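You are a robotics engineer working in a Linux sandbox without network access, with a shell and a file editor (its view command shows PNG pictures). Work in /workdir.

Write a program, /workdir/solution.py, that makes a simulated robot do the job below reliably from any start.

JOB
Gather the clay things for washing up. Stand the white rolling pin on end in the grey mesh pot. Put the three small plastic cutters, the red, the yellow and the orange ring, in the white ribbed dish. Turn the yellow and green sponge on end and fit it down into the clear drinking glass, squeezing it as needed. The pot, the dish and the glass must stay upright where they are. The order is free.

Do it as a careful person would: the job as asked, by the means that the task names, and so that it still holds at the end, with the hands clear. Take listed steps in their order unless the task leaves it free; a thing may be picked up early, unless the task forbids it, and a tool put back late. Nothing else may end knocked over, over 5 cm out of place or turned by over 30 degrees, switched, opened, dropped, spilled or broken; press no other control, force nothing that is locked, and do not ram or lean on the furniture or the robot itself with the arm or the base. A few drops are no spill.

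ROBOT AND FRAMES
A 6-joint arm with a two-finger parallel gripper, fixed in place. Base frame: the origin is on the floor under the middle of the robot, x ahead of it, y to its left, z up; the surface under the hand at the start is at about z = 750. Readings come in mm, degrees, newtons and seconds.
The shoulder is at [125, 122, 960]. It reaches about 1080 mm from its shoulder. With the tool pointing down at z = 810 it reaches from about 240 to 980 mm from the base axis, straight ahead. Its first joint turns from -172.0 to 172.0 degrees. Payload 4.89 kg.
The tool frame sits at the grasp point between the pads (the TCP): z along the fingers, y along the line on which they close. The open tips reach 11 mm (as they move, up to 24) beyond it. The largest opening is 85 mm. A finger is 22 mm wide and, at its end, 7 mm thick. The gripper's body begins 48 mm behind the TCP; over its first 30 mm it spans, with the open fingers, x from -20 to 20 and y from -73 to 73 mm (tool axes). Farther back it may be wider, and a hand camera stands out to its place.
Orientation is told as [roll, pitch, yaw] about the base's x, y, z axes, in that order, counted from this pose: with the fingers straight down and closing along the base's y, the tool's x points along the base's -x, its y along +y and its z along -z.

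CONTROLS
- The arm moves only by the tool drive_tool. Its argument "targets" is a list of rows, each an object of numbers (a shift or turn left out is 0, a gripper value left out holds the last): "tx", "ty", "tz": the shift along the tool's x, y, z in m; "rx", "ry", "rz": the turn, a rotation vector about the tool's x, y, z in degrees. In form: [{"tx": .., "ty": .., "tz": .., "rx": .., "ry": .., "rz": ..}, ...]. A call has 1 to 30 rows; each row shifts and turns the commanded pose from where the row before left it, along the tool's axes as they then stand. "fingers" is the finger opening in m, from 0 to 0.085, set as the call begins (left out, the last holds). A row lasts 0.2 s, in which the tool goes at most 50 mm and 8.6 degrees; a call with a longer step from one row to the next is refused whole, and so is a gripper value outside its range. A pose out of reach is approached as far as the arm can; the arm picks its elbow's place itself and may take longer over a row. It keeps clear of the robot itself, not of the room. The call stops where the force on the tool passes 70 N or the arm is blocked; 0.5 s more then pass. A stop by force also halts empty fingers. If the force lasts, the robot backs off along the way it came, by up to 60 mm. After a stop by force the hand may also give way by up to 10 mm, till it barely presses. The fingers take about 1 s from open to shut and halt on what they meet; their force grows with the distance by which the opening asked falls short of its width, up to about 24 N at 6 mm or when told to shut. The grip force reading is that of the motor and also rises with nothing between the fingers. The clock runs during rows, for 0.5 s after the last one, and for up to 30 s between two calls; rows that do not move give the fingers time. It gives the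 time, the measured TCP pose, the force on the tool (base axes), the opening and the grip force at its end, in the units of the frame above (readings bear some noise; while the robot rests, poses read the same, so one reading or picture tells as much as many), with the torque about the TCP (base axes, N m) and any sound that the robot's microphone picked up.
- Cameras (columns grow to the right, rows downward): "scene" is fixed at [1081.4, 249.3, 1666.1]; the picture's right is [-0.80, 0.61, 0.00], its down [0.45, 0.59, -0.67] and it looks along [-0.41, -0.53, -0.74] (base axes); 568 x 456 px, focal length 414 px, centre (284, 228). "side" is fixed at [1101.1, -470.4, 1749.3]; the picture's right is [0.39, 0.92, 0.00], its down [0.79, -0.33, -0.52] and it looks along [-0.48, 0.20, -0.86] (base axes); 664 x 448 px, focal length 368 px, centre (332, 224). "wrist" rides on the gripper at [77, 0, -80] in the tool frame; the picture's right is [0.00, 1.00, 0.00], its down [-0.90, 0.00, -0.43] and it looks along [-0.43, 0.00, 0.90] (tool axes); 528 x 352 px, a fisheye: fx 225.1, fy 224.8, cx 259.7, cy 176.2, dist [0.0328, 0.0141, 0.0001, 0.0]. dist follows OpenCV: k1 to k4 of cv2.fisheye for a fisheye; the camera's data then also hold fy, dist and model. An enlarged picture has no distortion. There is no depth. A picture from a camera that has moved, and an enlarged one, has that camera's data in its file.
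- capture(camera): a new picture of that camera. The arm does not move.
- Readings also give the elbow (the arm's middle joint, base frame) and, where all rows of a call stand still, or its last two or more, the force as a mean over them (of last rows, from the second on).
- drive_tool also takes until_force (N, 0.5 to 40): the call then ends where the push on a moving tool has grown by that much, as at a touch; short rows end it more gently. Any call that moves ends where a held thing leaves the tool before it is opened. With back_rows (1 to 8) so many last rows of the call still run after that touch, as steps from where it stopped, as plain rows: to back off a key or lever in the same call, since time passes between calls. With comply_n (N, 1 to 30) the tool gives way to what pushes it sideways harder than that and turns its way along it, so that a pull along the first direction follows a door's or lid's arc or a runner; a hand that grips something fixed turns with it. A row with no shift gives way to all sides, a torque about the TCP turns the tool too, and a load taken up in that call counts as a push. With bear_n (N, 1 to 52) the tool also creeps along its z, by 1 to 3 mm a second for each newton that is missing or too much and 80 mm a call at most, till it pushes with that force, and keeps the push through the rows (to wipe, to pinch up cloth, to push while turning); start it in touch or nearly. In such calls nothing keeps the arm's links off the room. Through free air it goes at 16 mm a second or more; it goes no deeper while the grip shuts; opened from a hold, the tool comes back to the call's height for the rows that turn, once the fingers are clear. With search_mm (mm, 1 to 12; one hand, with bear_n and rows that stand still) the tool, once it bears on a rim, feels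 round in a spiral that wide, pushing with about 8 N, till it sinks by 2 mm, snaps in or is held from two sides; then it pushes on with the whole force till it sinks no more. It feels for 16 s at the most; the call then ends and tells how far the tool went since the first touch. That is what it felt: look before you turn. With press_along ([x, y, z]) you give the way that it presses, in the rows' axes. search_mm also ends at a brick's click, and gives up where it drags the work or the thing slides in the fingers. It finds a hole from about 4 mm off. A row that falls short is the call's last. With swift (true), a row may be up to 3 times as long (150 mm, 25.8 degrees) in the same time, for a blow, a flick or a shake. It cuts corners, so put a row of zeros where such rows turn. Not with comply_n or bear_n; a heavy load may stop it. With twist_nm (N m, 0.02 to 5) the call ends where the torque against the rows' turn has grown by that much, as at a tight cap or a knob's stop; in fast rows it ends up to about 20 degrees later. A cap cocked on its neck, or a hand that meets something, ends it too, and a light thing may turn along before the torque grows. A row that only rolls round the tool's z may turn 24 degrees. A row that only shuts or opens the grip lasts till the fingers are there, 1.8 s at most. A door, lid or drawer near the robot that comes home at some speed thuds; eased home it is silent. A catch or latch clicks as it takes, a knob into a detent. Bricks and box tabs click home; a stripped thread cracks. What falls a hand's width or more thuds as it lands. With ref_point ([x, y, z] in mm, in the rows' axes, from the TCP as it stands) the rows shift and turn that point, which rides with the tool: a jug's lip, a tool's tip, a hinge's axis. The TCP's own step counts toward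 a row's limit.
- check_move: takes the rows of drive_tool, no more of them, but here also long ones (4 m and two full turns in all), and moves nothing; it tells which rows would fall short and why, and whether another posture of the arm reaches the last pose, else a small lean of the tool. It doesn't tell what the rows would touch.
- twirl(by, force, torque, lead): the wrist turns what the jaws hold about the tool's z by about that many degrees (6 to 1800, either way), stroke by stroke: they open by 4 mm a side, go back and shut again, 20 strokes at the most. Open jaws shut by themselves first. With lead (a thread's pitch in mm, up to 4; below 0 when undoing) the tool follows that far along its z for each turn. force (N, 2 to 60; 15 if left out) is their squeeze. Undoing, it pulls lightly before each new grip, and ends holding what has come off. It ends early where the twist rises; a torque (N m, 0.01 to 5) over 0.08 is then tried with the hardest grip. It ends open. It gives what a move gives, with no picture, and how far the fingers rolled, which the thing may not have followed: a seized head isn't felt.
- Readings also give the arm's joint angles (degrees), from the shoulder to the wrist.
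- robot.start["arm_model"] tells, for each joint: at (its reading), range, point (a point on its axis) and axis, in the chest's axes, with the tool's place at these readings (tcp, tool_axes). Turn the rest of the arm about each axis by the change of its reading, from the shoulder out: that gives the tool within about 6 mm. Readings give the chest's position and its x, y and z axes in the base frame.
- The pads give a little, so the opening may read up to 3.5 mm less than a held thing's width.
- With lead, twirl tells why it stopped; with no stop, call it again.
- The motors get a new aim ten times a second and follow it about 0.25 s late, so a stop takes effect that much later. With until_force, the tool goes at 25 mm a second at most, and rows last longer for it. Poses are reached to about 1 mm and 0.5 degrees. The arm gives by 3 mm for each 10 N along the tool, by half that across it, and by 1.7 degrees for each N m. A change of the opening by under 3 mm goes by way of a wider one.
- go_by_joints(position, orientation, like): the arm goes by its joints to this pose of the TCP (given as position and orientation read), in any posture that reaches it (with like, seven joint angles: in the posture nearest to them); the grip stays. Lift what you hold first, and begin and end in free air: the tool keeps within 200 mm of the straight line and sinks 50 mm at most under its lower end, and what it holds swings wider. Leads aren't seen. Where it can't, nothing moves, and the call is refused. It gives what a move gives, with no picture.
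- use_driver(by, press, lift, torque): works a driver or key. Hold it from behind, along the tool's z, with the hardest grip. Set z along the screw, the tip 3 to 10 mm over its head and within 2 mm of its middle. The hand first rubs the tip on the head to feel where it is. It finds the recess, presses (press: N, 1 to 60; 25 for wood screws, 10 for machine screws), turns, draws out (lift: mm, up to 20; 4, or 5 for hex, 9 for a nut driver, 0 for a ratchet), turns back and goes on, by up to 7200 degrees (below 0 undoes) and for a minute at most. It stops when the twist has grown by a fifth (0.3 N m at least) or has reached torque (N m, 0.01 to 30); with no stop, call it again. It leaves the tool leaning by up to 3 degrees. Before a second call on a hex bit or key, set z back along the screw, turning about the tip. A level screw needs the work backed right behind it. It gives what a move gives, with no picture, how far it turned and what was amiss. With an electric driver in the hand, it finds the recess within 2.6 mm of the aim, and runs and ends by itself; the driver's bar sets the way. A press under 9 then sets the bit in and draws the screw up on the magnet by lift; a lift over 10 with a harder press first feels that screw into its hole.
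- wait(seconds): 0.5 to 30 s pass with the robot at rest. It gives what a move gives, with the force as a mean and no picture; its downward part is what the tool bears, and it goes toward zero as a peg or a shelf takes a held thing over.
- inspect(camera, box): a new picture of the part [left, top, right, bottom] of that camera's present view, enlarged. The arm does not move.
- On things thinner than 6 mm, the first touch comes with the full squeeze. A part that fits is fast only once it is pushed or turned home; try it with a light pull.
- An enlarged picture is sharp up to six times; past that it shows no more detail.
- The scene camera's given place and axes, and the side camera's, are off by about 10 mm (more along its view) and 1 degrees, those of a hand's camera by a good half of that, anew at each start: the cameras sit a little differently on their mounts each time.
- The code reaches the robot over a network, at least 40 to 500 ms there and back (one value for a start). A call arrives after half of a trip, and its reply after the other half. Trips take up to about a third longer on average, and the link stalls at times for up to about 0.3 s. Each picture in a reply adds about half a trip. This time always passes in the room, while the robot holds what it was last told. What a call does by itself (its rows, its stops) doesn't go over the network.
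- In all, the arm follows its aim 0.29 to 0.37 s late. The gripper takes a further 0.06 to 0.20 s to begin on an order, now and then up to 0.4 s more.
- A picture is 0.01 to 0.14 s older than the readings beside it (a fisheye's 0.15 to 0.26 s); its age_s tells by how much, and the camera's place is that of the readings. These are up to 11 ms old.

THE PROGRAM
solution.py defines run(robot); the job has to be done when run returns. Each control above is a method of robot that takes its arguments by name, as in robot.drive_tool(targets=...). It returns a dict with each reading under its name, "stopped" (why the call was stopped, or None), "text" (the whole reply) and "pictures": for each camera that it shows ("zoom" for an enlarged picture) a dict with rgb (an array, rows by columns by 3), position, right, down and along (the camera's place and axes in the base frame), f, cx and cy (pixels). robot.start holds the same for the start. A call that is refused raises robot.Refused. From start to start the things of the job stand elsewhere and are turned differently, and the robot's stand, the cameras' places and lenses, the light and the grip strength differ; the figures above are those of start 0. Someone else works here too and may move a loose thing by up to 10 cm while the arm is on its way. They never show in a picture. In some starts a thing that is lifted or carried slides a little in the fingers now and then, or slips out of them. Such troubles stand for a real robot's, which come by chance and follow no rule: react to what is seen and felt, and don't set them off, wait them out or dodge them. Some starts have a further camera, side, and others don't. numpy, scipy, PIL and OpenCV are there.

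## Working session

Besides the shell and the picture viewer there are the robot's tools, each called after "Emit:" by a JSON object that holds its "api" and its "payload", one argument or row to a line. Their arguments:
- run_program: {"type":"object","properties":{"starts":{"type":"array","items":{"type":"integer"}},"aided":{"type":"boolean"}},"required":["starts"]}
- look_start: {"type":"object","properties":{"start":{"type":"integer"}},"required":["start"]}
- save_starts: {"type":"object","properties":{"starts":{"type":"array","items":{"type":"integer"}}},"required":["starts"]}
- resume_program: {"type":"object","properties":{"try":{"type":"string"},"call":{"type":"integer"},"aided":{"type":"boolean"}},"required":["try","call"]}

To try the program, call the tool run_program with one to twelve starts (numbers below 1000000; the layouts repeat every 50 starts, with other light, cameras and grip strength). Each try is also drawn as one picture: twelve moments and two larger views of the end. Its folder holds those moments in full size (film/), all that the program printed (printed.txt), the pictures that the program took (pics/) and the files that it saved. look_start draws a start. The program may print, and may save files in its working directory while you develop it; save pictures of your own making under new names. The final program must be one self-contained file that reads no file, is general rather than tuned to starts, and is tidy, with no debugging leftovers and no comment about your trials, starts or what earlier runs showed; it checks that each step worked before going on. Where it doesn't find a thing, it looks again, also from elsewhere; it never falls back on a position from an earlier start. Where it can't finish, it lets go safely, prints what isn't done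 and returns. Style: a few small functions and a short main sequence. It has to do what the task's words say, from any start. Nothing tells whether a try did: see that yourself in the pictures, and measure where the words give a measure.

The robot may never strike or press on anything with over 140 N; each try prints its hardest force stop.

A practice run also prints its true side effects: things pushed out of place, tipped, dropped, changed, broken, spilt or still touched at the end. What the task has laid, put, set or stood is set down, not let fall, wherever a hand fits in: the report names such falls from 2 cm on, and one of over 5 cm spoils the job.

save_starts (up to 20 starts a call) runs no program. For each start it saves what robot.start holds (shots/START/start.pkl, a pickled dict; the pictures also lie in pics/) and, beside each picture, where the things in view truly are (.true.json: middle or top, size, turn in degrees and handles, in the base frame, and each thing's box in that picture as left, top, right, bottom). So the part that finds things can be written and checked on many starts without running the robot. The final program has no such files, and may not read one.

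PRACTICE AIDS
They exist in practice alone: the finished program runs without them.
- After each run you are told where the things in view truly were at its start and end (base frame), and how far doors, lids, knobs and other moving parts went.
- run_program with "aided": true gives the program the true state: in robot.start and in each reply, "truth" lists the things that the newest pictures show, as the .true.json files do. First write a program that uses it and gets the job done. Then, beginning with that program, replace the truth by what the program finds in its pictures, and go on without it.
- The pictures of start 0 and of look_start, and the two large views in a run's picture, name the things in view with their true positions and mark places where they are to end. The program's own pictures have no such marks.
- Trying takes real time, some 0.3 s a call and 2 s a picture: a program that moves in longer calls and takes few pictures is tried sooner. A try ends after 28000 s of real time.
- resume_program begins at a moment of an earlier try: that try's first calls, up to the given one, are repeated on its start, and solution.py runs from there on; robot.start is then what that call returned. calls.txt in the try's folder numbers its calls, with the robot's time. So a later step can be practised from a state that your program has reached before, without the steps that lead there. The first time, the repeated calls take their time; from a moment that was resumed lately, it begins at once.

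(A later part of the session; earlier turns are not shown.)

```bash
cd /workdir && ls && cat build.sh && wc -l src/*.py && cat src/a_head.py src/b_see.py
```

```text
__pycache__
build.sh
dev
pics
runs
scratch
shots
solution.py
src
start0
tools
#!/bin/sh
cd /workdir
if [ -n "$1" ]; then cat src/*.py dev/harness.py $(shift; echo $@) > solution.py; else cat src/*.py > solution.py; fi
python3 -m py_compile solution.py && wc -l solution.py
  143 src/a_head.py
  223 src/b_see.py
  206 src/c_arm.py
  299 src/d_job.py
  871 total
"""Gather the clay things for washing up.

The hand camera surveys the bench and is calibrated from that survey. Each thing is then looked at from
close by, gripped in a pose that keeps the arm clear of the room, set down by touch, and looked at again.
Lengths are in mm and angles in degrees, in the base frame unless the tool's axes are named.
"""
import functools
import itertools
from collections import namedtuple

import cv2
import numpy as np
from scipy import ndimage
from scipy.optimize import least_squares
from scipy.spatial import cKDTree
from scipy.spatial.transform import Rotation

Pose = namedtuple("Pose", "p R")                    # a place, and axes as columns
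Find = namedtuple("Find", "score at yaw size")      # at: a thing's middle or a vessel's mouth; yaw: of its long side
Move = namedtuple("Move", "pose gap hold")          # a grasp or a release; hold: the thing's pose in the tool's axes
Vessel = namedtuple("Vessel", "radius height wall floor circles")   # circles: radius, height, +1 if lighter outward

GOALS = {"red": "dish", "yellow": "dish", "orange": "dish", "sponge": "glass", "pin": "pot"}
CUTTERS = ("red", "yellow", "orange")
PIN, SPONGE = (225, 28, 28), (90, 60, 32)
VESSELS = {"pot": Vessel(40, 98, 3, 4, ((41, 96, 1), (38.5, 10, 1), (33.5, 8, -1))),
           "glass": Vessel(40, 92, 3, 12, ((40.5, 92, 1), (36.5, 92, -1), (28, 4, 1), (24, 4, -1))),
           "dish": Vessel(45, 46, 8.5, 8, ((45.5, 46, -1), (40, 46, 1), (36.5, 40, 1)))}
SURE = {"pot": 0.4, "glass": 0.45, "dish": 0.45, "pin": 0.55, "sponge": 0.45, "red": 0.3, "yellow": 0.45, "orange": 0.3}

TABLE = 750.0
CLUTTER = 105                                       # nothing on the bench is taller than this
WORK_WIDTH = 1050                                   # the arm keeps this near to the wall on its right
UP = np.array([0.0, 0.0, 1.0])
SHOULDER = np.array([60.0, 0.0, 960.0])
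UPPER_ARM, FOREARM, WRIST_ASIDE, WRIST_LINK, HAND = 425, 392, 134, 100, 242
JOINT_RANGES = np.array([(-160, 160), (-85, 105), (12, 158), (-55, 265), (15, 143), (-170, 170)])
CAMERA = np.array([77.0, 0.0, -80.0])               # in the tool's axes, as is the line of sight past the fingers
SIGHT = np.array([-0.14, 0.0, 0.99])
OPEN = 85


class Trouble(Exception):
    """A step did not work out; it may be tried afresh."""


# ---------------------------------------------------------------- geometry

def vec(*values):
    return np.array(values, float)


def unit(v):
    return v / np.linalg.norm(v, axis=-1, keepdims=True)


def heading(azimuth):
    return vec(np.cos(np.radians(azimuth)), np.sin(np.radians(azimuth)), 0)


def turn(axis, angle):
    return Rotation.from_rotvec(np.radians(angle) * axis).as_matrix()


def ramp(x, zero, one):
    return np.clip((x - zero) / (one - zero), 0, 1)


def shifted(pose, shift):
    return Pose(pose.p + shift, pose.R)


def placed(balls, pose):
    """Balls (x, y, z, radius) that are given in a pose's axes, in the base frame."""
    return np.column_stack([pose.p + balls[:, :3] @ pose.R.T, balls[:, 3]])


def tool_axes(azimuth, tilt, camera_side):
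    """Fingers tilted from straight down toward an azimuth; the camera rides ahead (1) or behind (-1)."""
    h, left = heading(azimuth), heading(azimuth + 90)
    return turn(-left, tilt) @ np.column_stack([camera_side * h, -camera_side * left, -UP])


def joints(pose):
    """The joint angles that reach a pose, or None if it is out of reach."""
    x, _, z = pose.R.T
    wrist = pose.p - HAND * z - SHOULDER
    base = np.arctan2(wrist[1], wrist[0]) - np.arcsin(min(1, WRIST_ASIDE / np.hypot(*wrist[:2])))
    out, left = heading(np.degrees(base)), heading(np.degrees(base) + 90)
    link = unit(np.cross(z, left))
    u, v = (wrist - WRIST_LINK * link) @ out, (wrist - WRIST_LINK * link)[2]
    elbow = np.arccos(np.clip((u * u + v * v - UPPER_ARM ** 2 - FOREARM ** 2) / (2 * UPPER_ARM * FOREARM), -1, 1))
    shoulder = np.arctan2(u, v) - np.arctan2(FOREARM * np.sin(elbow), UPPER_ARM + FOREARM * np.cos(elbow))
    angles = np.degrees([base, shoulder, elbow, shoulder + elbow + np.arctan2(link[2], link @ out),
                         np.arccos(z @ left), np.arctan2(np.cross(x, link) @ z, -link @ x)])
    return angles if np.all((JOINT_RANGES[:, 0] < angles) & (angles < JOINT_RANGES[:, 1])) else None


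def forward(angles):
    """The tool's pose at these joint angles, and the arm as balls in the base frame."""
    _, shoulder, bend, pitch, swivel, roll = np.radians(angles)
    out, left = heading(angles[0]), heading(angles[0] + 90)
    elbow = SHOULDER + UPPER_ARM * (out * np.sin(shoulder) + UP * np.cos(shoulder))
    end = elbow + FOREARM * (out * np.sin(shoulder + bend) + UP * np.cos(shoulder + bend))
    link = out * np.cos(shoulder + bend - pitch) - UP * np.sin(shoulder + bend - pitch)
    z = left * np.cos(swivel) + np.cross(left, link) * np.sin(swivel)
    x = np.cross(link, z) * np.sin(roll) - link * np.cos(roll)
    wrist = end + WRIST_ASIDE * left
    centres = [*np.linspace(elbow, end, 7), end - 20 * left, end + 60 * left, wrist - 20 * link, wrist + WRIST_LINK * link]
    pose = Pose(wrist + WRIST_LINK * link + HAND * z, np.column_stack([x, np.cross(z, x), z]))
    return pose, np.column_stack([centres, [75, 70, 65] + [60] * 8])


def tip_reach(gap):
    """How far the fingertips reach beyond the TCP at this opening."""
    return np.sqrt(55 ** 2 - (gap / 2 - 7) ** 2) - 31


@functools.lru_cache()
def finger_balls(gap):
    """The fingers and their links as balls in the tool's axes."""
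    y, z = gap / 2, tip_reach(gap)
    knuckle = vec(0, np.interp(gap, (0, 30, 85), (53, 58, 62)), np.interp(gap, (0, 30, 85), (-66, -75, -92)), 11)
    finger = [(x, y + 3.5, z - 3.5, 3.5) for x in (-8.5, -3, 3, 8.5)]
    finger += [(x, y + 6.8, z - back, 7) for x in (-4.5, 4.5) for back in (13, 23, 33)]
    finger += [(x, *yz, 12) for x in (-6, 6) for yz in np.linspace((y + 10, z - 46), (13, -72), 3)]
    finger += [ball + (x, 0, 0, 0) for x in (-5, 5) for ball in np.linspace((0, y + 21, z - 52, 11), knuckle, 4)]
    finger += [(0, 24, -85, 21), (0, 0, -68, 20)]
    return np.vstack([finger, np.multiply(finger, (1, -1, 1, 1))])


def hand_balls(gap, load=()):
    """The fingers, the camera, the plug, the hand's body and what it holds, as balls in the tool's axes."""
    body = [(81, 0, -103, 24), (52, 0, -120, 14), (-44, 0, -98, 20), (-44, 0, -116, 20)]
    return np.vstack([finger_balls(gap), body, [(0, 0, -back, 47) for back in (126, 160, 200, 240, 272)], *load])


def at_level(pose, balls, height):
    """The pose, raised or lowered until the lowest of these balls of the tool is this high over the bench."""
    balls = placed(balls, pose)
    return shifted(pose, UP * (TABLE + height - np.min(balls[:, 2] - balls[:, 3])))


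# ---------------------------------------------------------------- seeing

class Grid:
    """A level patch of the room, sampled at even steps: rows run along x, columns along y."""

    def __init__(self, limits, step):
        self.step = step
        self.xy = np.stack(np.meshgrid(np.arange(*limits[:2], step), np.arange(*limits[2:], step), indexing="ij"), -1)

    @staticmethod
    def around(at, half, step):
        return Grid((at[0] - half, at[0] + half, at[1] - half, at[1] + half), step)

    def at_height(self, height):
        return np.dstack([self.xy, np.full(self.xy.shape[:2], TABLE + height)])

    def offsets(self, half):
        """The x and y offsets of a square kernel's cells."""
        n = int(half / self.step) + 1
        return np.mgrid[-n:n + 1, -n:n + 1] * float(self.step)

    def peaks(self, score, count, apart):
        """The places and cells of the best local maxima."""
        top = (score == ndimage.maximum_filter(score, int(apart / self.step) | 1)) & (score > 0.02)
        cells = np.argwhere(top)[np.argsort(-score[top])[:count]]
        return [(self.xy[tuple(cell)], tuple(cell)) for cell in cells]


class View:
    """A picture of the hand camera, with its true pose and its colours as logarithms relative to the bench."""

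    def __init__(self, picture, hand, mount, cast):
        self.picture, self.hand = picture, hand
        axes = np.column_stack([picture[name] for name in ("right", "down", "along")])
        self.eye = picture["position"] + axes @ mount[:3]
        self.axes = axes @ Rotation.from_rotvec(mount[3:], degrees=True).as_matrix()
        red, green, blue = np.moveaxis(np.log(cv2.GaussianBlur(picture["rgb"].astype("f4"), (0, 0), 0.6) + 8), 2, 0)
        self.redness, self.blueness = red - green - cast[0], blue - green - cast[1]
        self.free = self.unhidden()
        warm = (abs(self.redness - self.blueness - 0.33) < 0.19) & (self.blueness < -0.08)
        self.wood = self.free & warm & (abs(self.redness - 0.1) < 0.11) & (green > 4.3)
        self.light = green - (np.median(green[self.wood]) if self.wood.any() else 5.0)

    def project(self, points):
        pic = self.picture
        x, y, z = np.moveaxis((points - self.eye) @ self.axes, -1, 0)
        if "dist" in pic:
            r = np.hypot(x, y) + 1e-9
            angle = np.arctan2(r, z)
            scale = angle * np.polyval([*pic["dist"][::-1], 1], angle ** 2) / r
        else:
            scale = 1 / np.maximum(z, 1e-3)
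        return pic["cx"] + pic["f"] * scale * x, pic["cy"] + pic.get("fy", pic["f"]) * scale * y

    def unhidden(self):
        """Where the picture shows the room: not on the hand, and not outside the lens's circle."""
        pic = self.picture
        free = np.ones(pic["rgb"].shape[:2], "u1")
        for *at, radius in self.hand:
            size = 1.15 * pic["f"] * (radius + 2.5) / np.linalg.norm(at - self.eye)
            cv2.circle(free, np.int32(np.clip(self.project(at), -1e4, 1e4)), int(size), 0, -1)
        if "dist" in pic:
            rows, columns = np.indices(free.shape)
            free[np.hypot(columns - pic["cx"], rows - pic["cy"]) > 1.13 * pic["f"]] = 0
        return free > 0

    def sample(self, image, points):
        """An image of this view, read where these points of the room appear; NaN where they are hidden."""
        return ndimage.map_coordinates(np.where(self.free, image, np.nan), self.project(points)[::-1], order=1, cval=np.nan)

    def colour(self, name):
        """From 0 to 1, how well each pixel has this colour."""
        r, b, light = self.redness, self.blueness, self.light
        tests = {"red": lambda: (ramp(r, 0.3, 0.5), ramp(b, -0.22, -0.1), ramp(b, 0.36, 0.26)),
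                 "orange": lambda: (ramp(r, 0.24, 0.38), ramp(b, -0.08, -0.2), ramp(r + 0.3 * b, 0.1, 0.2)),
                 "yellow": lambda: (ramp(b, -0.5, -0.8), ramp(r, 0.28, 0.2)),
                 "green": lambda: (ramp(r, -0.1, -0.3), ramp(b, -0.05, -0.15)),
                 "sponge": lambda: (np.maximum(self.colour("green"), ramp(b, -0.45, -0.65) * ramp(r, 0.28, 0.2)),),
                 "pin": lambda: (ramp(abs(r), 0.16, 0.08), ramp(b, -0.14, -0.04), ramp(light + b, -0.4, -0.1))}
        return np.prod(tests[name](), axis=0)


def fuse(views, points, images):
    """The mean of the views' images at these points; near views count more, and unseen places give 0."""
    total, weights = 0, 1e-3
    for view, image in zip(views, images):
        values = view.sample(image, points)
        weight = np.isfinite(values) * (300 / np.linalg.norm(points - view.eye, axis=-1)) ** 3
        total, weights = total + weight * np.nan_to_num(values), weights + weight
    return total / weights


def colour_map(views, grid, height, name):
    return fuse(views, grid.at_height(height), [view.colour(name) for view in views])


def match(image, kernel):
    return cv2.filter2D(np.float32(image), -1, np.float32(kernel), borderType=cv2.BORDER_CONSTANT)


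def calibrate(views, bench):
    """The camera's offset on its mount (shift and turn), such that the sight lines of common features meet."""
    grid, sift = Grid(bench, 1.5), cv2.SIFT_create(contrastThreshold=0.02)
    points, features = grid.at_height(2), []
    for view in views:
        flat = view.sample(np.clip(np.exp(view.light) * 150, 0, 255), points)
        keys, looks = sift.detectAndCompute(np.uint8(np.nan_to_num(flat)), np.uint8(np.isfinite(flat)))
        features.append((np.array([points[0, 0] + grid.step * vec(key.pt[1], key.pt[0], 0) for key in keys]), looks))
    pairs, spots = [], []
    for i, j in itertools.combinations(range(len(views)), 2):
        for best, second in cv2.BFMatcher().knnMatch(features[i][1], features[j][1], k=2):
            a, b = features[i][0][best.queryIdx], features[j][0][best.trainIdx]
            if best.distance < 0.8 * second.distance and np.linalg.norm(a - b) < 50:
                pairs.append((i, j))
                spots.append((a, b))
    eyes, axes = np.array([v.eye for v in views])[pairs], np.array([v.axes for v in views])[pairs]
    rays = np.einsum("nkij,nki->nkj", axes, unit(spots - eyes))

    def misses(mount):
        moved = eyes + axes @ mount[:3]
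        lines = np.einsum("nkij,nkj->nki", axes, rays @ Rotation.from_rotvec(mount[3:], degrees=True).as_matrix().T)
        apart = np.sum((moved[:, 1] - moved[:, 0]) * unit(np.cross(lines[:, 0], lines[:, 1])), axis=1)
        return np.r_[apart, mount[:3] / 15, mount[3:] / 1.5]

    rough = least_squares(misses, np.zeros(6), loss="soft_l1").x
    return least_squares(misses, rough, loss="cauchy", f_scale=0.5).x


def colour_cast(view):
    """How far the light's colour puts the wood in front of the robot off its usual redness and blueness."""
    points = Grid((700, 1050, -400, 100), 4).at_height(0)
    return vec(*(np.nanmedian(view.sample(image, points)) for image in (view.redness, view.blueness))) - (0.12, -0.26)


def find_bench(views):
    """The near and far edges of the bench, the wall on its right, and the left end of the working strip."""
    grid = Grid((150, 1400, -1100, 100), 3)
    wood = fuse(views, grid.at_height(0), [view.wood for view in views]) > 0.5
    wall = grid.xy[0, (wood.sum(axis=0) * grid.step < 80) & (grid.xy[0, :, 1] < -300), 1].max(initial=-1100)
    rows = grid.xy[wood[:, grid.xy[0, :, 1] > wall].sum(axis=1) * grid.step > 80, 0, 0]
    if len(rows) < 50:
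        raise Trouble("the bench is not in view")
    return rows[0], rows[-1], wall, wall + WORK_WIDTH


def circle_score(views, grid, radius, height, sign):
    """For each centre: how much of a level circle shows as an edge in the views, and how much of it they see."""
    edges, seen = 0, 0
    for view in views:
        light = cv2.GaussianBlur(view.sample(view.light + view.blueness / 2, grid.at_height(height)), (3, 3), 0.6)
        slopes = np.array(np.gradient(light, grid.step))
        slopes /= np.sqrt(np.sum(slopes ** 2, axis=0) + 0.02 ** 2)
        edges, seen = edges + np.nan_to_num(slopes), seen + np.isfinite(slopes[0])
    offsets = grid.offsets(radius + 2 * grid.step)
    ring = ramp(abs(np.hypot(*offsets) - radius), grid.step, 0)
    ring /= ring.sum()
    return sum(match(edge, sign * ring * offset / radius) for edge, offset in zip(edges, offsets)), match(seen, ring)


def find_vessel(views, grid, name):
    """Places where the vessel's circles show as edges, each at its own height."""
    vessel = VESSELS[name]
    edges, seen = np.sum([circle_score(views, grid, *circle) for circle in vessel.circles], axis=0)
    score = edges / (seen + 0.15 * len(vessel.circles) * len(views) ** 0.5)
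    return [Find(score[cell], vec(*at, TABLE + vessel.height), 0, None) for at, cell in grid.peaks(score, 3, 60)]


def find_box(image, grid, size, margin=8):
    """The places and headings at which a box's footprint is filled and its border is not."""
    x, y = grid.offsets(np.hypot(*size[:2]) / 2 + 2 * margin)
    yaws, scores = np.arange(0, 180, 1.5 * grid.step), []
    for yaw in yaws:
        c, s, _ = heading(yaw)
        out = np.maximum(abs(c * x + s * y) - size[0] / 2, abs(c * y - s * x) - size[1] / 2)
        inside = ramp(out, grid.step / 2, -grid.step / 2)
        border = ramp(out, margin + grid.step, margin) - inside
        scores.append(match(image, inside / inside.sum() - border / border.sum()))
    score, best = np.max(scores, axis=0), np.argmax(scores, axis=0)
    return [Find(score[cell], vec(*at, TABLE + size[2] / 2), yaws[best[cell]], size) for at, cell in grid.peaks(score, 2, 80)]


def find_pin(views, grid):
    return find_box(colour_map(views, grid, PIN[2] / 2, "pin"), grid, PIN)


def find_sponge(views, grid):
    """The sponge, on whichever of its three faces it rests."""
    finds = []
    for size in itertools.permutations(SPONGE):
        if size[0] > size[1]:
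            footprint = np.min([colour_map(views, grid, height, "sponge") for height in (3, size[2] - 1)], axis=0)
            finds += find_box(footprint, grid, size)
    return sorted(finds, key=lambda find: -find.score)


def find_cutter(views, grid, name):
    """Spots of the cutter's colour and size; the heading is that of the spot's flattest sides."""
    image = colour_map(views, grid, 7, name)
    x, y = grid.offsets(20)
    distance = np.hypot(x, y)
    body = (distance < 9) & (distance > 5) if name == "orange" else distance < 7
    border = (distance > 13) & (distance < 19)
    score = match(image, body / body.sum() - 2.5 * border / border.sum())
    finds = []
    for at, cell in grid.peaks(score, 4, 20):
        spot = grid.xy[(image > 0.4 * score[cell]) & (np.linalg.norm(grid.xy - at, axis=-1) < 13)]
        widths = {yaw: np.ptp(spot @ heading(yaw + 90)[:2]) + grid.step for yaw in range(0, 180, 5)}
        yaw = min(widths, key=widths.get)
        middle = cv2.moments(cv2.convexHull(np.float32(spot - at)))
        at = at + vec(middle["m10"], middle["m01"]) / (middle["m00"] + 1e-6)
        finds.append(Find(score[cell], vec(*at, TABLE + 7), yaw, (widths[(yaw + 90) % 180], widths[yaw], 13)))
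    return finds


def find(name, views, grid):
    """The likely places of a thing, the best first."""
    if name in VESSELS:
        return find_vessel(views, grid, name)
    if name in CUTTERS:
        return find_cutter(views, grid, name)
    return find_pin(views, grid) if name == "pin" else find_sponge(views, grid)
```

```bash
cd /workdir && cat src/c_arm.py
```

```text
# ---------------------------------------------------------------- the room and the arm

class Room:
    """What is known of the room: the bench's limits, the job's things, and points at which there may be clutter."""

    def __init__(self):
        self.bench, self.things, self.guesses = (0, 0, -2000, 2000), {}, {}
        self.points, self.tree = np.zeros((0, 3)), None

    def start_map(self, views):
        """Fill the space over the bench with points, and carve away those that the views see past."""
        self.bench = find_bench(views)
        layers = [Grid(self.bench + (10 + 0.7 * height) * vec(1, -1, 1, 0), 3).at_height(height) for height in range(3, 80, 5)]
        self.points = np.vstack([layer.reshape(-1, 3) for layer in layers])
        for view in views:
            self.carve(view)

    def carve(self, view):
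        self.points, self.tree = self.points[~(view.sample(view.wood, self.points) > 0.95)], None

    def note(self, name, thing):
        self.things[name], self.tree = thing, None

    def clutter(self):
        """A search tree of the points that belong to none of the job's things."""
        if self.tree is None:
            points = self.points
            for name, thing in self.things.items():
                if name in VESSELS:
                    points = points[np.hypot(*(points - thing.at).T[:2]) > VESSELS[name].radius + 8]
                else:
                    points = points[self.distance(name, points * (1, 1, 0) + thing.at * UP) > 4]
            self.tree = cKDTree(points)
        return self.tree

    def distance(self, name, points):
        thing = self.things[name]
        offset = points - thing.at
        if name in VESSELS:
            radius, _, wall, *_ = VESSELS[name]
            return np.hypot(np.hypot(*offset.T[:2]) - radius + wall / 2, np.maximum(offset[:, 2], 0)) - wall / 2
        return np.linalg.norm(np.maximum(abs(offset @ turn(UP, thing.yaw)) - np.divide(thing.size, 2), 0), axis=1)

    def distance_to_all(self, balls, ignore):
        """How far these balls stay from the wall, the strip's end and all that is on the bench."""
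        points, y = balls[:, :3], balls[:, 1]
        distances = [self.clutter().query(points, distance_upper_bound=110)[0], y - self.bench[2], self.bench[3] - y]
        distances += [self.distance(name, points) for name in self.things if name not in ignore]
        return np.min(distances - balls[:, 3])

    def clearance(self, pose, balls, ignore=()):
        """How far the arm and these balls of the tool stay from everything, with the tool in this pose."""
        angles = joints(pose)
        if angles is None:
            return -np.inf
        arm = forward(angles)[1]
        return min(self.distance_to_all(np.vstack([placed(balls, pose), arm]), ignore), np.min(arm[:, 2] - arm[:, 3]) - TABLE)

    def clearance_down(self, pose, gap, load=(), ignore=()):
        """The least clearance of the hand on the straight way down from its hovering place to this pose."""
        top = hover(pose, hand_balls(gap, load))
        if joints(pose) is None or joints(top) is None:
            return -np.inf
        way = [self.clearance(Pose(p, pose.R), hand_balls(gap), ignore) for p in np.linspace(pose.p, top.p, 6)[:-1]]
        return min(*way, self.clearance(top, hand_balls(gap, load)) - 10)


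def row(a, b):
    """The row of drive_tool that leads from one pose to the next."""
    shift, spin = a.R.T @ (b.p - a.p) / 1000, Rotation.from_matrix(a.R.T @ b.R).as_rotvec(degrees=True)
    return dict(zip(("tx", "ty", "tz", "rx", "ry", "rz"), map(float, (*shift, *spin))))


def swing(start, goal, bulge):
    """Poses, one for each row, that ease the joints from start to goal while the tool bulges aside."""
    first, last, count = joints(start), joints(goal), 3
    while True:
        shares = (1 - np.cos(np.linspace(0, np.pi, count + 1))) / 2
        path = [shifted(forward(first + t * (last - first))[0], np.sin(np.pi * t) * bulge) for t in shares]
        steps = np.array([list(row(a, b).values()) for a, b in zip(path, path[1:])])
        excess = max(np.linalg.norm(steps[:, :3], axis=1).max() / 0.047, np.linalg.norm(steps[:, 3:], axis=1).max() / 8)
        if excess <= 1:
            return path[1:]
        count = int(count * excess) + 1


class Arm:
    """The robot, its commanded pose, what it holds (as balls in the tool's axes), and its camera's calibration."""

    def __init__(self, robot, room):
        self.robot, self.room, self.now = robot, room, robot.start
        self.pose, self.load, self.grasps = self.measured(), (), []
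        self.mount, self.cast = np.zeros(6), np.zeros(2)

    def measured(self):
        axes = Rotation.from_euler("xyz", self.now["orientation"], degrees=True).as_matrix() * (-1, 1, -1)
        return Pose(vec(*self.now["position"]), axes)

    @property
    def gap(self):
        return int(np.clip(round(self.now["finger_gap"]), 0, OPEN))

    def balls(self):
        return hand_balls(self.gap, self.load)

    def drive(self, path, **options):
        """Pass through the poses; tells what stopped the tool on the way, if anything did."""
        for i in range(0, len(path), 30):
            poses = [self.pose, *path[i:i + 30]]
            self.now = self.robot.drive_tool(targets=[row(a, b) for a, b in zip(poses, poses[1:])], **options)
            stop = self.now["stopped"] or ("a row fell short" if "out of reach" in self.now["text"] else None)
            self.pose = self.measured() if stop else poses[-1]
            if stop:
                return stop
        return None

    def slide(self, to, step=15, **options):
        """Move gently along a straight line; tells what stopped the tool, if anything did."""
        start, axes = self.pose
        count = int(np.linalg.norm(to - start) / step) + 2
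        stop = self.drive([Pose(p, axes) for p in np.linspace(start, to, count)[1:]], **options)
        reached = self.measured().p
        if not stop:
            self.pose = Pose(to + 0.2 * (reached - to), axes)
        elif "row's line" in stop:
            self.pose = Pose(start + unit(to - start) * (unit(to - start) @ (reached - start)), axes)
        return stop

    def grip(self, gap):
        self.drive([self.pose], fingers=min(gap, OPEN) / 1000)

    def rise(self):
        """Go straight up, over the clutter."""
        above = hover(self.pose, self.balls()).p
        stop = above[2] > self.pose.p[2] + 1 and self.slide(above)
        if stop:
            raise Trouble(stop)

    def travel(self, goal, gap=None):
        """Swing to a pose through free air, bulging aside where the plain way is too near to something."""
        options = {} if gap is None else {"fingers": gap / 1000}
        balls = hand_balls(max(self.gap, gap or 0), self.load)
        need = min(25, *(self.room.clearance(pose, balls) - 3 for pose in (self.pose, goal)))
        if need == -np.inf:
            raise Trouble("a pose is out of reach")
        bulges = itertools.product((0, -80, 80, -160), (0, 80, -80, 180, -180), (0, 50, 120, 220))
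        for bulge in sorted(bulges, key=np.linalg.norm):
            path = swing(self.pose, goal, vec(*bulge))
            if all(at_level(pose, balls, CLUTTER).p[2] <= pose.p[2] and self.room.clearance(pose, balls) >= need for pose in path):
                stop = self.drive(path + [goal], **options)
                if stop:
                    raise Trouble(stop)
                return
        raise Trouble("no free way")

    def view(self, at=None):
        """A picture of the hand camera; with a place given, an enlarged one of its surroundings."""
        hand = placed(np.vstack([finger_balls(self.gap), *self.load]), self.measured())
        view = View(self.robot.capture(camera="wrist")["pictures"]["wrist"], hand, self.mount, self.cast)
        self.room.carve(view)
        if at is None:
            return view
        rows, columns = view.free.shape
        u, v = np.clip(view.project(at), 55, (columns - 55, rows - 55)).astype(int).tolist()
        reply = self.robot.inspect(camera="wrist", box=[u - 55, v - 55, u + 55, v + 55])
        return View(reply["pictures"]["zoom"], hand, self.mount, self.cast)

    def effort(self, pose):
        """How far the joints have to turn to get to a pose."""
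        angles = joints(pose)
        return np.inf if angles is None else np.abs(angles - joints(self.pose)).max()

    def face(self, at, distance, bearing=None):
        """Bring the camera over a place, looking as straight down as can be; bearing is the side it should ride on."""
        balls, options = self.balls(), []
        for azimuth, tilt, side in itertools.product(range(0, 360, 30), (0, 15, 30, 45), (1, -1)):
            axes = tool_axes(azimuth, tilt, side)
            pose = Pose(at - axes @ (distance * SIGHT + CAMERA), axes)
            pose = max(pose, hover(pose, balls), key=lambda pose: pose.p[2])
            askew = self.effort(pose) / 12 if bearing is None else -15 * axes[:, 0] @ heading(bearing)
            options.append((np.degrees(np.arccos(-(axes @ SIGHT)[2])) + askew, pose))
        self.travel(needed(cheapest(options, lambda pose: self.room.clearance(pose, balls), 15, 35), "look"))


def hover(pose, balls):
    return at_level(pose, balls, CLUTTER + 25)


def cheapest(options, clearance, least, ample):
    """Of (cost, option) pairs the cheapest, or None; each mm short of ample clearance adds to the cost."""
    lowest, best = np.inf, None
    for cost, option in sorted(options, key=lambda pair: pair[0]):
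        if cost >= lowest:
            break
        clear = clearance(option)
        if clear > least and cost + 5 * max(0, ample - clear) < lowest:
            lowest, best = cost + 5 * max(0, ample - clear), option
    return best


def needed(plan, purpose):
    if plan is None:
        raise Trouble(f"there is no room to {purpose}")
    return plan
```

```bash
cd /workdir && cat src/d_job.py
```

```text
# ---------------------------------------------------------------- looking for things

def survey(arm, shift=0):
    """Photograph the whole bench, calibrate the camera, map the clutter, and guess where the job's things are."""
    room = arm.room
    arm.travel(Pose(vec(600, -200, 1120), tool_axes(0, 0, -1)))
    view = arm.view()
    arm.cast = arm.cast + colour_cast(view)
    if not room.guesses:
        room.bench = find_bench([View(view.picture, view.hand, arm.mount, arm.cast)])
    views = []
    for x, y, bearing in ((520, 720, 90), (900, 760, 120), (700, 450, 150), (950, 480, 180), (930, 200, 210),
                          (680, 170, 240), (400, 130, 270), (420, 400, 240)):
        arm.face(vec(x + shift, room.bench[2] + y + shift, TABLE), 380, bearing)
        views.append(arm.view())
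    arm.mount = calibrate([View(view.picture, view.hand, np.zeros(6), arm.cast) for view in views], (250, 1200, *room.bench[2:]))
    views = [View(view.picture, view.hand, arm.mount, arm.cast) for view in views]
    room.start_map(views)
    for name in SURE:
        finds = find(name, views, Grid(room.bench, 4 if name in ("pin", "sponge") else 2))
        room.guesses[name] = [guess for guess in finds if guess.score > SURE[name] / 2]
        if name not in room.things and room.guesses[name]:
            room.note(name, room.guesses[name].pop(0))


def spot(arm, name, near):
    """Look for a thing around a place, from where the hand is; notes it and tells whether it is there."""
    finds = find(name, [arm.view()], Grid.around(near, 230 if name == "pin" else 160, 1.5))
    if name in CUTTERS and finds:
        finds = find(name, [arm.view(finds[0].at)], Grid.around(finds[0].at, 30, 0.5))
    if finds and finds[0].score > SURE[name]:
        arm.room.note(name, finds[0])
        return True
    return False


def locate(arm, name):
    """Find a thing from close by: where it was last, at the other likely places, and then after a new survey."""
    room = arm.room
    for afresh in (False, True):
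        if afresh:
            room.things.pop(name, None)
            survey(arm, shift=np.random.uniform(0, 50))
        for guess in [room.things[name]] * (name in room.things) + room.guesses[name]:
            arm.face(vec(*guess.at[:2], TABLE), 290)
            if spot(arm, name, guess.at):
                return
    raise Trouble(f"the {name} is not to be seen")


def showing(view, name, vessel):
    """The area of the thing's colour that is seen inside its vessel."""
    shape = VESSELS[GOALS[name]]
    grid = Grid.around(vessel.at, shape.radius, 1)
    inside = np.linalg.norm(grid.xy - vessel.at[:2], axis=-1) < shape.radius - shape.wall - 2
    return colour_map([view], grid, 12 if name in CUTTERS else shape.height, name)[inside].sum()


# ---------------------------------------------------------------- planning

def load_balls(name, hold):
    """A held thing as balls in the tool's axes."""
    if name in CUTTERS:
        return [(*hold.p, 8)]
    length, width, thickness = PIN if name == "pin" else SPONGE
    along = np.linspace(-1, 1, length // 15) * (length - thickness) / 2
    return placed(np.array([(x, y * (width - thickness) / 2, 0, thickness / 2) for x in along for y in (-1, 1)]), hold)


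def grasp_at(thing, point, axes, foot, gap):
    """The grasp with the TCP at a point, or over it as low as the fingers can go; foot: the way to the thing's foot."""
    pose = max(Pose(point, axes), at_level(Pose(point, axes), finger_balls(14), 2), key=lambda pose: pose.p[2])
    own = np.column_stack([foot, axes[:, 1], np.cross(foot, axes[:, 1])])
    return Move(pose, int(min(gap, OPEN)), Pose((thing.at - pose.p) @ axes, axes.T @ own))


def grasps(name, thing):
    """(cost, grasp) pairs: a cutter from above across its narrow way, a long thing with the hand aslant along it."""
    if name in CUTTERS:
        for swerve, tilt, side in itertools.product(range(0, 360, 15), (0, 12, 25, 38), (1, -1)):
            width = np.hypot(*(heading(swerve)[:2] * (thing.size[1], thing.size[0])))
            axes = tool_axes(thing.yaw + swerve, tilt, side)
            point = thing.at - (22 - tilt / 4) * axes[:, 2]
            yield 0.8 * tilt + 6 * (width - thing.size[1]), grasp_at(thing, point, axes, -UP, width + 9)
    else:
        behind, spare, tilts = (15, 11, range(25, 51, 5)) if name == "pin" else (22, 16, range(25, 66, 5))
        for end, tilt in itertools.product((0, 180), tilts):
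            foot = heading(thing.yaw + end) if thing.size[0] > thing.size[2] else -UP
            axes = tool_axes(thing.yaw + end, tilt, 1)
            yield abs(tilt - 42), grasp_at(thing, thing.at - behind * foot, axes, foot, thing.size[1] + spare)


def releases(name, hold, gap, things):
    """(cost, release) pairs: a cutter on a free spot of the dish, a long thing upright in the middle of its vessel."""
    mouth, shape = things[GOALS[name]].at, VESSELS[GOALS[name]]
    if name in CUTTERS:
        for azimuth, tilt, side, ahead in itertools.product(range(0, 360, 30), (0, 15, 28, 40), (1, -1), (-12, 0, 13)):
            axes, place = tool_axes(azimuth, tilt, side), mouth + ahead * heading(azimuth)
            crowding = sum(max(0, 24 - np.linalg.norm((things[other].at - place)[:2])) for other in CUTTERS if other in things)
            pose = at_level(Pose(place - axes @ hold.p, axes), finger_balls(gap), shape.floor + 1)
            yield 0.4 * tilt - abs(ahead) + 2 * crowding, Move(pose, gap + 5, hold)
    else:
        height, gap = (shape.floor + PIN[0] / 2, 46) if name == "pin" else (shape.height + 8, 70)
        for azimuth in range(0, 360, 10):
            axes = np.column_stack([-UP, heading(azimuth - 90), -heading(azimuth)]) @ hold.R.T
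            yield 0, Move(Pose(vec(*mouth[:2], TABLE + height) - axes @ hold.p, axes), gap, hold)


def choose(arm, options, clearance, least, ample):
    """The best of these (cost, move) pairs, mindful also of how far the joints have to turn."""
    return cheapest([(cost + arm.effort(move.pose) / 20, move) for cost, move in options], clearance, least, ample)


def plan_release(arm, name, hold, gap, ample=3):
    room, load = arm.room, load_balls(name, hold)
    return choose(arm, releases(name, hold, gap, room.things),
                  lambda move: room.clearance_down(move.pose, move.gap, load, [name, *CUTTERS]), -2, ample)


def plan_grasp(arm, name, thing):
    """A clear grasp from which the thing can also be put where it belongs; grasps tried before count as less clear."""
    least, ample = (3, 12) if name == "sponge" else (-2, 6)

    def clearance(move):
        tried = sum(np.linalg.norm(move.pose.p - p) < 8 and np.trace(move.pose.R.T @ axes) > 2.98 for (p, axes), _, _ in arm.grasps)
        clear = min(ample, arm.room.clearance_down(move.pose, move.gap, ignore=[name])) - 4 * tried
        fits = clear > least and (name in CUTTERS or plan_release(arm, name, move.hold, 30, ample=-2))
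        return clear if fits else -np.inf
    return choose(arm, grasps(name, thing), clearance, least, ample)


def plan_press(arm, name, height, shift=np.zeros(3)):
    """Shut fingers with their tips in the middle of a thing, this high over the bench, and free to shift from there."""
    middle, options = arm.room.things[name].at, []
    for azimuth, tilt, side in itertools.product(range(0, 360, 20), (0, 10, 20, 30, 40), (1, -1)):
        axes = tool_axes(azimuth, tilt, side)
        pose = Pose(middle - tip_reach(0) * axes[:, 2] + tilt / 6 * heading(azimuth), axes)
        options.append((tilt, Move(at_level(pose, finger_balls(0), height), 0, None)))
    return choose(arm, options, lambda move: min(arm.room.clearance_down(shifted(move.pose, part), 0, ignore=["sponge", name])
                                                 for part in np.linspace(0, shift, 1 + 3 * shift.any())), 0, 12)


def plan_drag(arm):
    """A shift of the sponge over free bench, to a place that has room to spare for gripping it."""
    room, sponge = arm.room, arm.room.things["sponge"]
    balls = np.array(load_balls("sponge", Pose(sponge.at, turn(UP, sponge.yaw))))

    def clearance(shift):
        clear = min(room.distance_to_all(balls + (*part, 0), ["sponge"]) for part in np.linspace(shift / 8, shift, 8))
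        good = clear > 2 and all(plan_grasp(arm, "sponge", sponge._replace(at=sponge.at + share * shift)) for share in (0.85, 1))
        return clear if good and plan_press(arm, "sponge", sponge.size[2] - 8, shift) else -np.inf
    shifts = itertools.product((40, 70, 100, 140, 180, 230), range(0, 360, 15))
    return cheapest([(length / 2, length * heading(azimuth)) for length, azimuth in shifts], clearance, 2, 12)


# ---------------------------------------------------------------- handling

def go_over(arm, move):
    arm.travel(hover(move.pose, hand_balls(move.gap, arm.load)), None if len(arm.load) else move.gap)


def line_up(arm, name, plan):
    """Hover over the planned move and look at the named thing from there, until it stays where it was seen."""
    for _ in range(4):
        before = arm.room.things[name].at
        go_over(arm, needed(plan(), f"get at the {name}"))
        if not spot(arm, name, before):
            locate(arm, name)
        elif np.linalg.norm(arm.room.things[name].at - before) < 8:
            move = needed(plan(), f"get at the {name}")
            go_over(arm, move)
            return move
    raise Trouble(f"the {name} does not stay in view")


def lower(arm, pose, beyond, force):
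    """Go down to a pose, and beyond it, until the tool touches something; tells how far above the pose it ended."""
    if not arm.slide(pose.p + 20 * UP, 8, until_force=force + 1.5):
        arm.slide(pose.p - beyond * UP, 3, until_force=force)
    return arm.pose.p[2] - pose.p[2]


def is_held(arm, name):
    if name == "sponge":
        return arm.view().colour("sponge")[190:250, 245:275].mean() > 0.5
    return 5 < arm.gap < 34


def draw_nearer(arm):
    """Drag the sponge with the fingertips to where it can be gripped."""
    shift, sponge = needed(plan_drag(arm), "shift the sponge"), arm.room.things["sponge"]
    press = needed(plan_press(arm, "sponge", sponge.size[2] - 8, shift), "shift the sponge")
    go_over(arm, press)
    if lower(arm, press.pose, 0, 6) < 8:
        arm.slide(arm.pose.p + shift, 5, until_force=9)
        arm.room.note("sponge", sponge._replace(at=sponge.at + shift))
    arm.rise()
    locate(arm, "sponge")


def pick(arm, name):
    """Grip a thing and lift it over the clutter."""
    things = arm.room.things
    locate(arm, name)
    if name == "sponge" and not plan_grasp(arm, name, things[name]):
        draw_nearer(arm)
    grasp = line_up(arm, name, lambda: plan_grasp(arm, name, things[name]))
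    arm.grasps.append(grasp)
    if lower(arm, grasp.pose, 0, 4) > 4:
        raise Trouble(f"the fingers met something on the way to the {name}")
    thing = things.pop(name)
    arm.grip(thing.size[1] / 2 if name == "sponge" else 0)
    arm.load = load_balls(name, grasp.hold)
    arm.rise()
    if not is_held(arm, name):
        raise Trouble(f"the {name} did not come along")


def note_let_go(arm, name):
    """The hand holds nothing any more; the thing is taken to be under where it was held."""
    size = {"pin": (50, 50, PIN[0]), "sponge": (SPONGE[1], SPONGE[1], SPONGE[0])}.get(name, (14, 14, 14))
    x, y, _ = arm.pose.p + arm.pose.R @ arm.grasps[-1].hold.p
    arm.room.note(name, Find(0, vec(x, y, TABLE + size[2] / 2), 0, size))
    arm.load = ()


def let_go(arm, name, gap):
    """Open the fingers, draw them back from a long thing along their length, and rise."""
    arm.grip(gap)
    note_let_go(arm, name)
    if name not in CUTTERS:
        arm.slide(arm.pose.p - 70 * arm.pose.R[:, 2])
    arm.rise()


def set_down(arm, name):
    """Lower the held thing into its vessel by touch, and let it go."""
    hold = arm.grasps[-1].hold
    release = line_up(arm, GOALS[name], lambda: plan_release(arm, name, hold, arm.gap))
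    if not is_held(arm, name):
        raise Trouble(f"the {name} slipped out")
    beyond, force = (0, 5) if name == "sponge" else (12, 2.5)
    if lower(arm, release.pose, beyond, force) > 24:
        raise Trouble(f"the {name} met something on its way in")
    let_go(arm, name, release.gap)


def press_home(arm):
    """Push the sponge down into the glass with shut fingers; tells whether it went all the way."""
    press = needed(plan_press(arm, "glass", VESSELS["glass"].height + 4), "press the sponge").pose
    arm.travel(shifted(press, 80 * UP), 0)
    short = lower(arm, press, 0, 8)
    arm.slide(press.p + 80 * UP)
    return short < 15


def recover(arm, name):
    """Get the hand free and over the clutter; what it still holds goes back where it was taken from."""
    arm.rise()
    if len(arm.load) and is_held(arm, name):
        grasp = arm.grasps[-1]
        go_over(arm, grasp)
        lower(arm, grasp.pose, 5, 3)
        let_go(arm, name, grasp.gap)
    elif len(arm.load):
        note_let_go(arm, name)


def is_in(arm, name):
    """Whether the thing is seen in its vessel."""
    vessel = GOALS[name]
    arm.face(arm.room.things[vessel].at, 330 if name == "pin" else 230)
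    spot(arm, vessel, arm.room.things[vessel].at)
    return showing(arm.view(), name, arm.room.things[vessel]) > (40 if name in CUTTERS else 1000)


def put_away(arm, name):
    """Bring a thing to its vessel, trying afresh after any trouble; tells whether it is there."""
    for _ in range(4):
        try:
            pick(arm, name)
            set_down(arm, name)
        except Trouble as trouble:
            print(trouble)
            recover(arm, name)
        if is_in(arm, name):
            return name != "sponge" or press_home(arm)
    return False


def run(robot):
    arm = Arm(robot, Room())
    arm.grip(0)
    survey(arm)
    for name in VESSELS:
        locate(arm, name)
    for name in GOALS:
        if not put_away(arm, name):
            print("not done", name)
```

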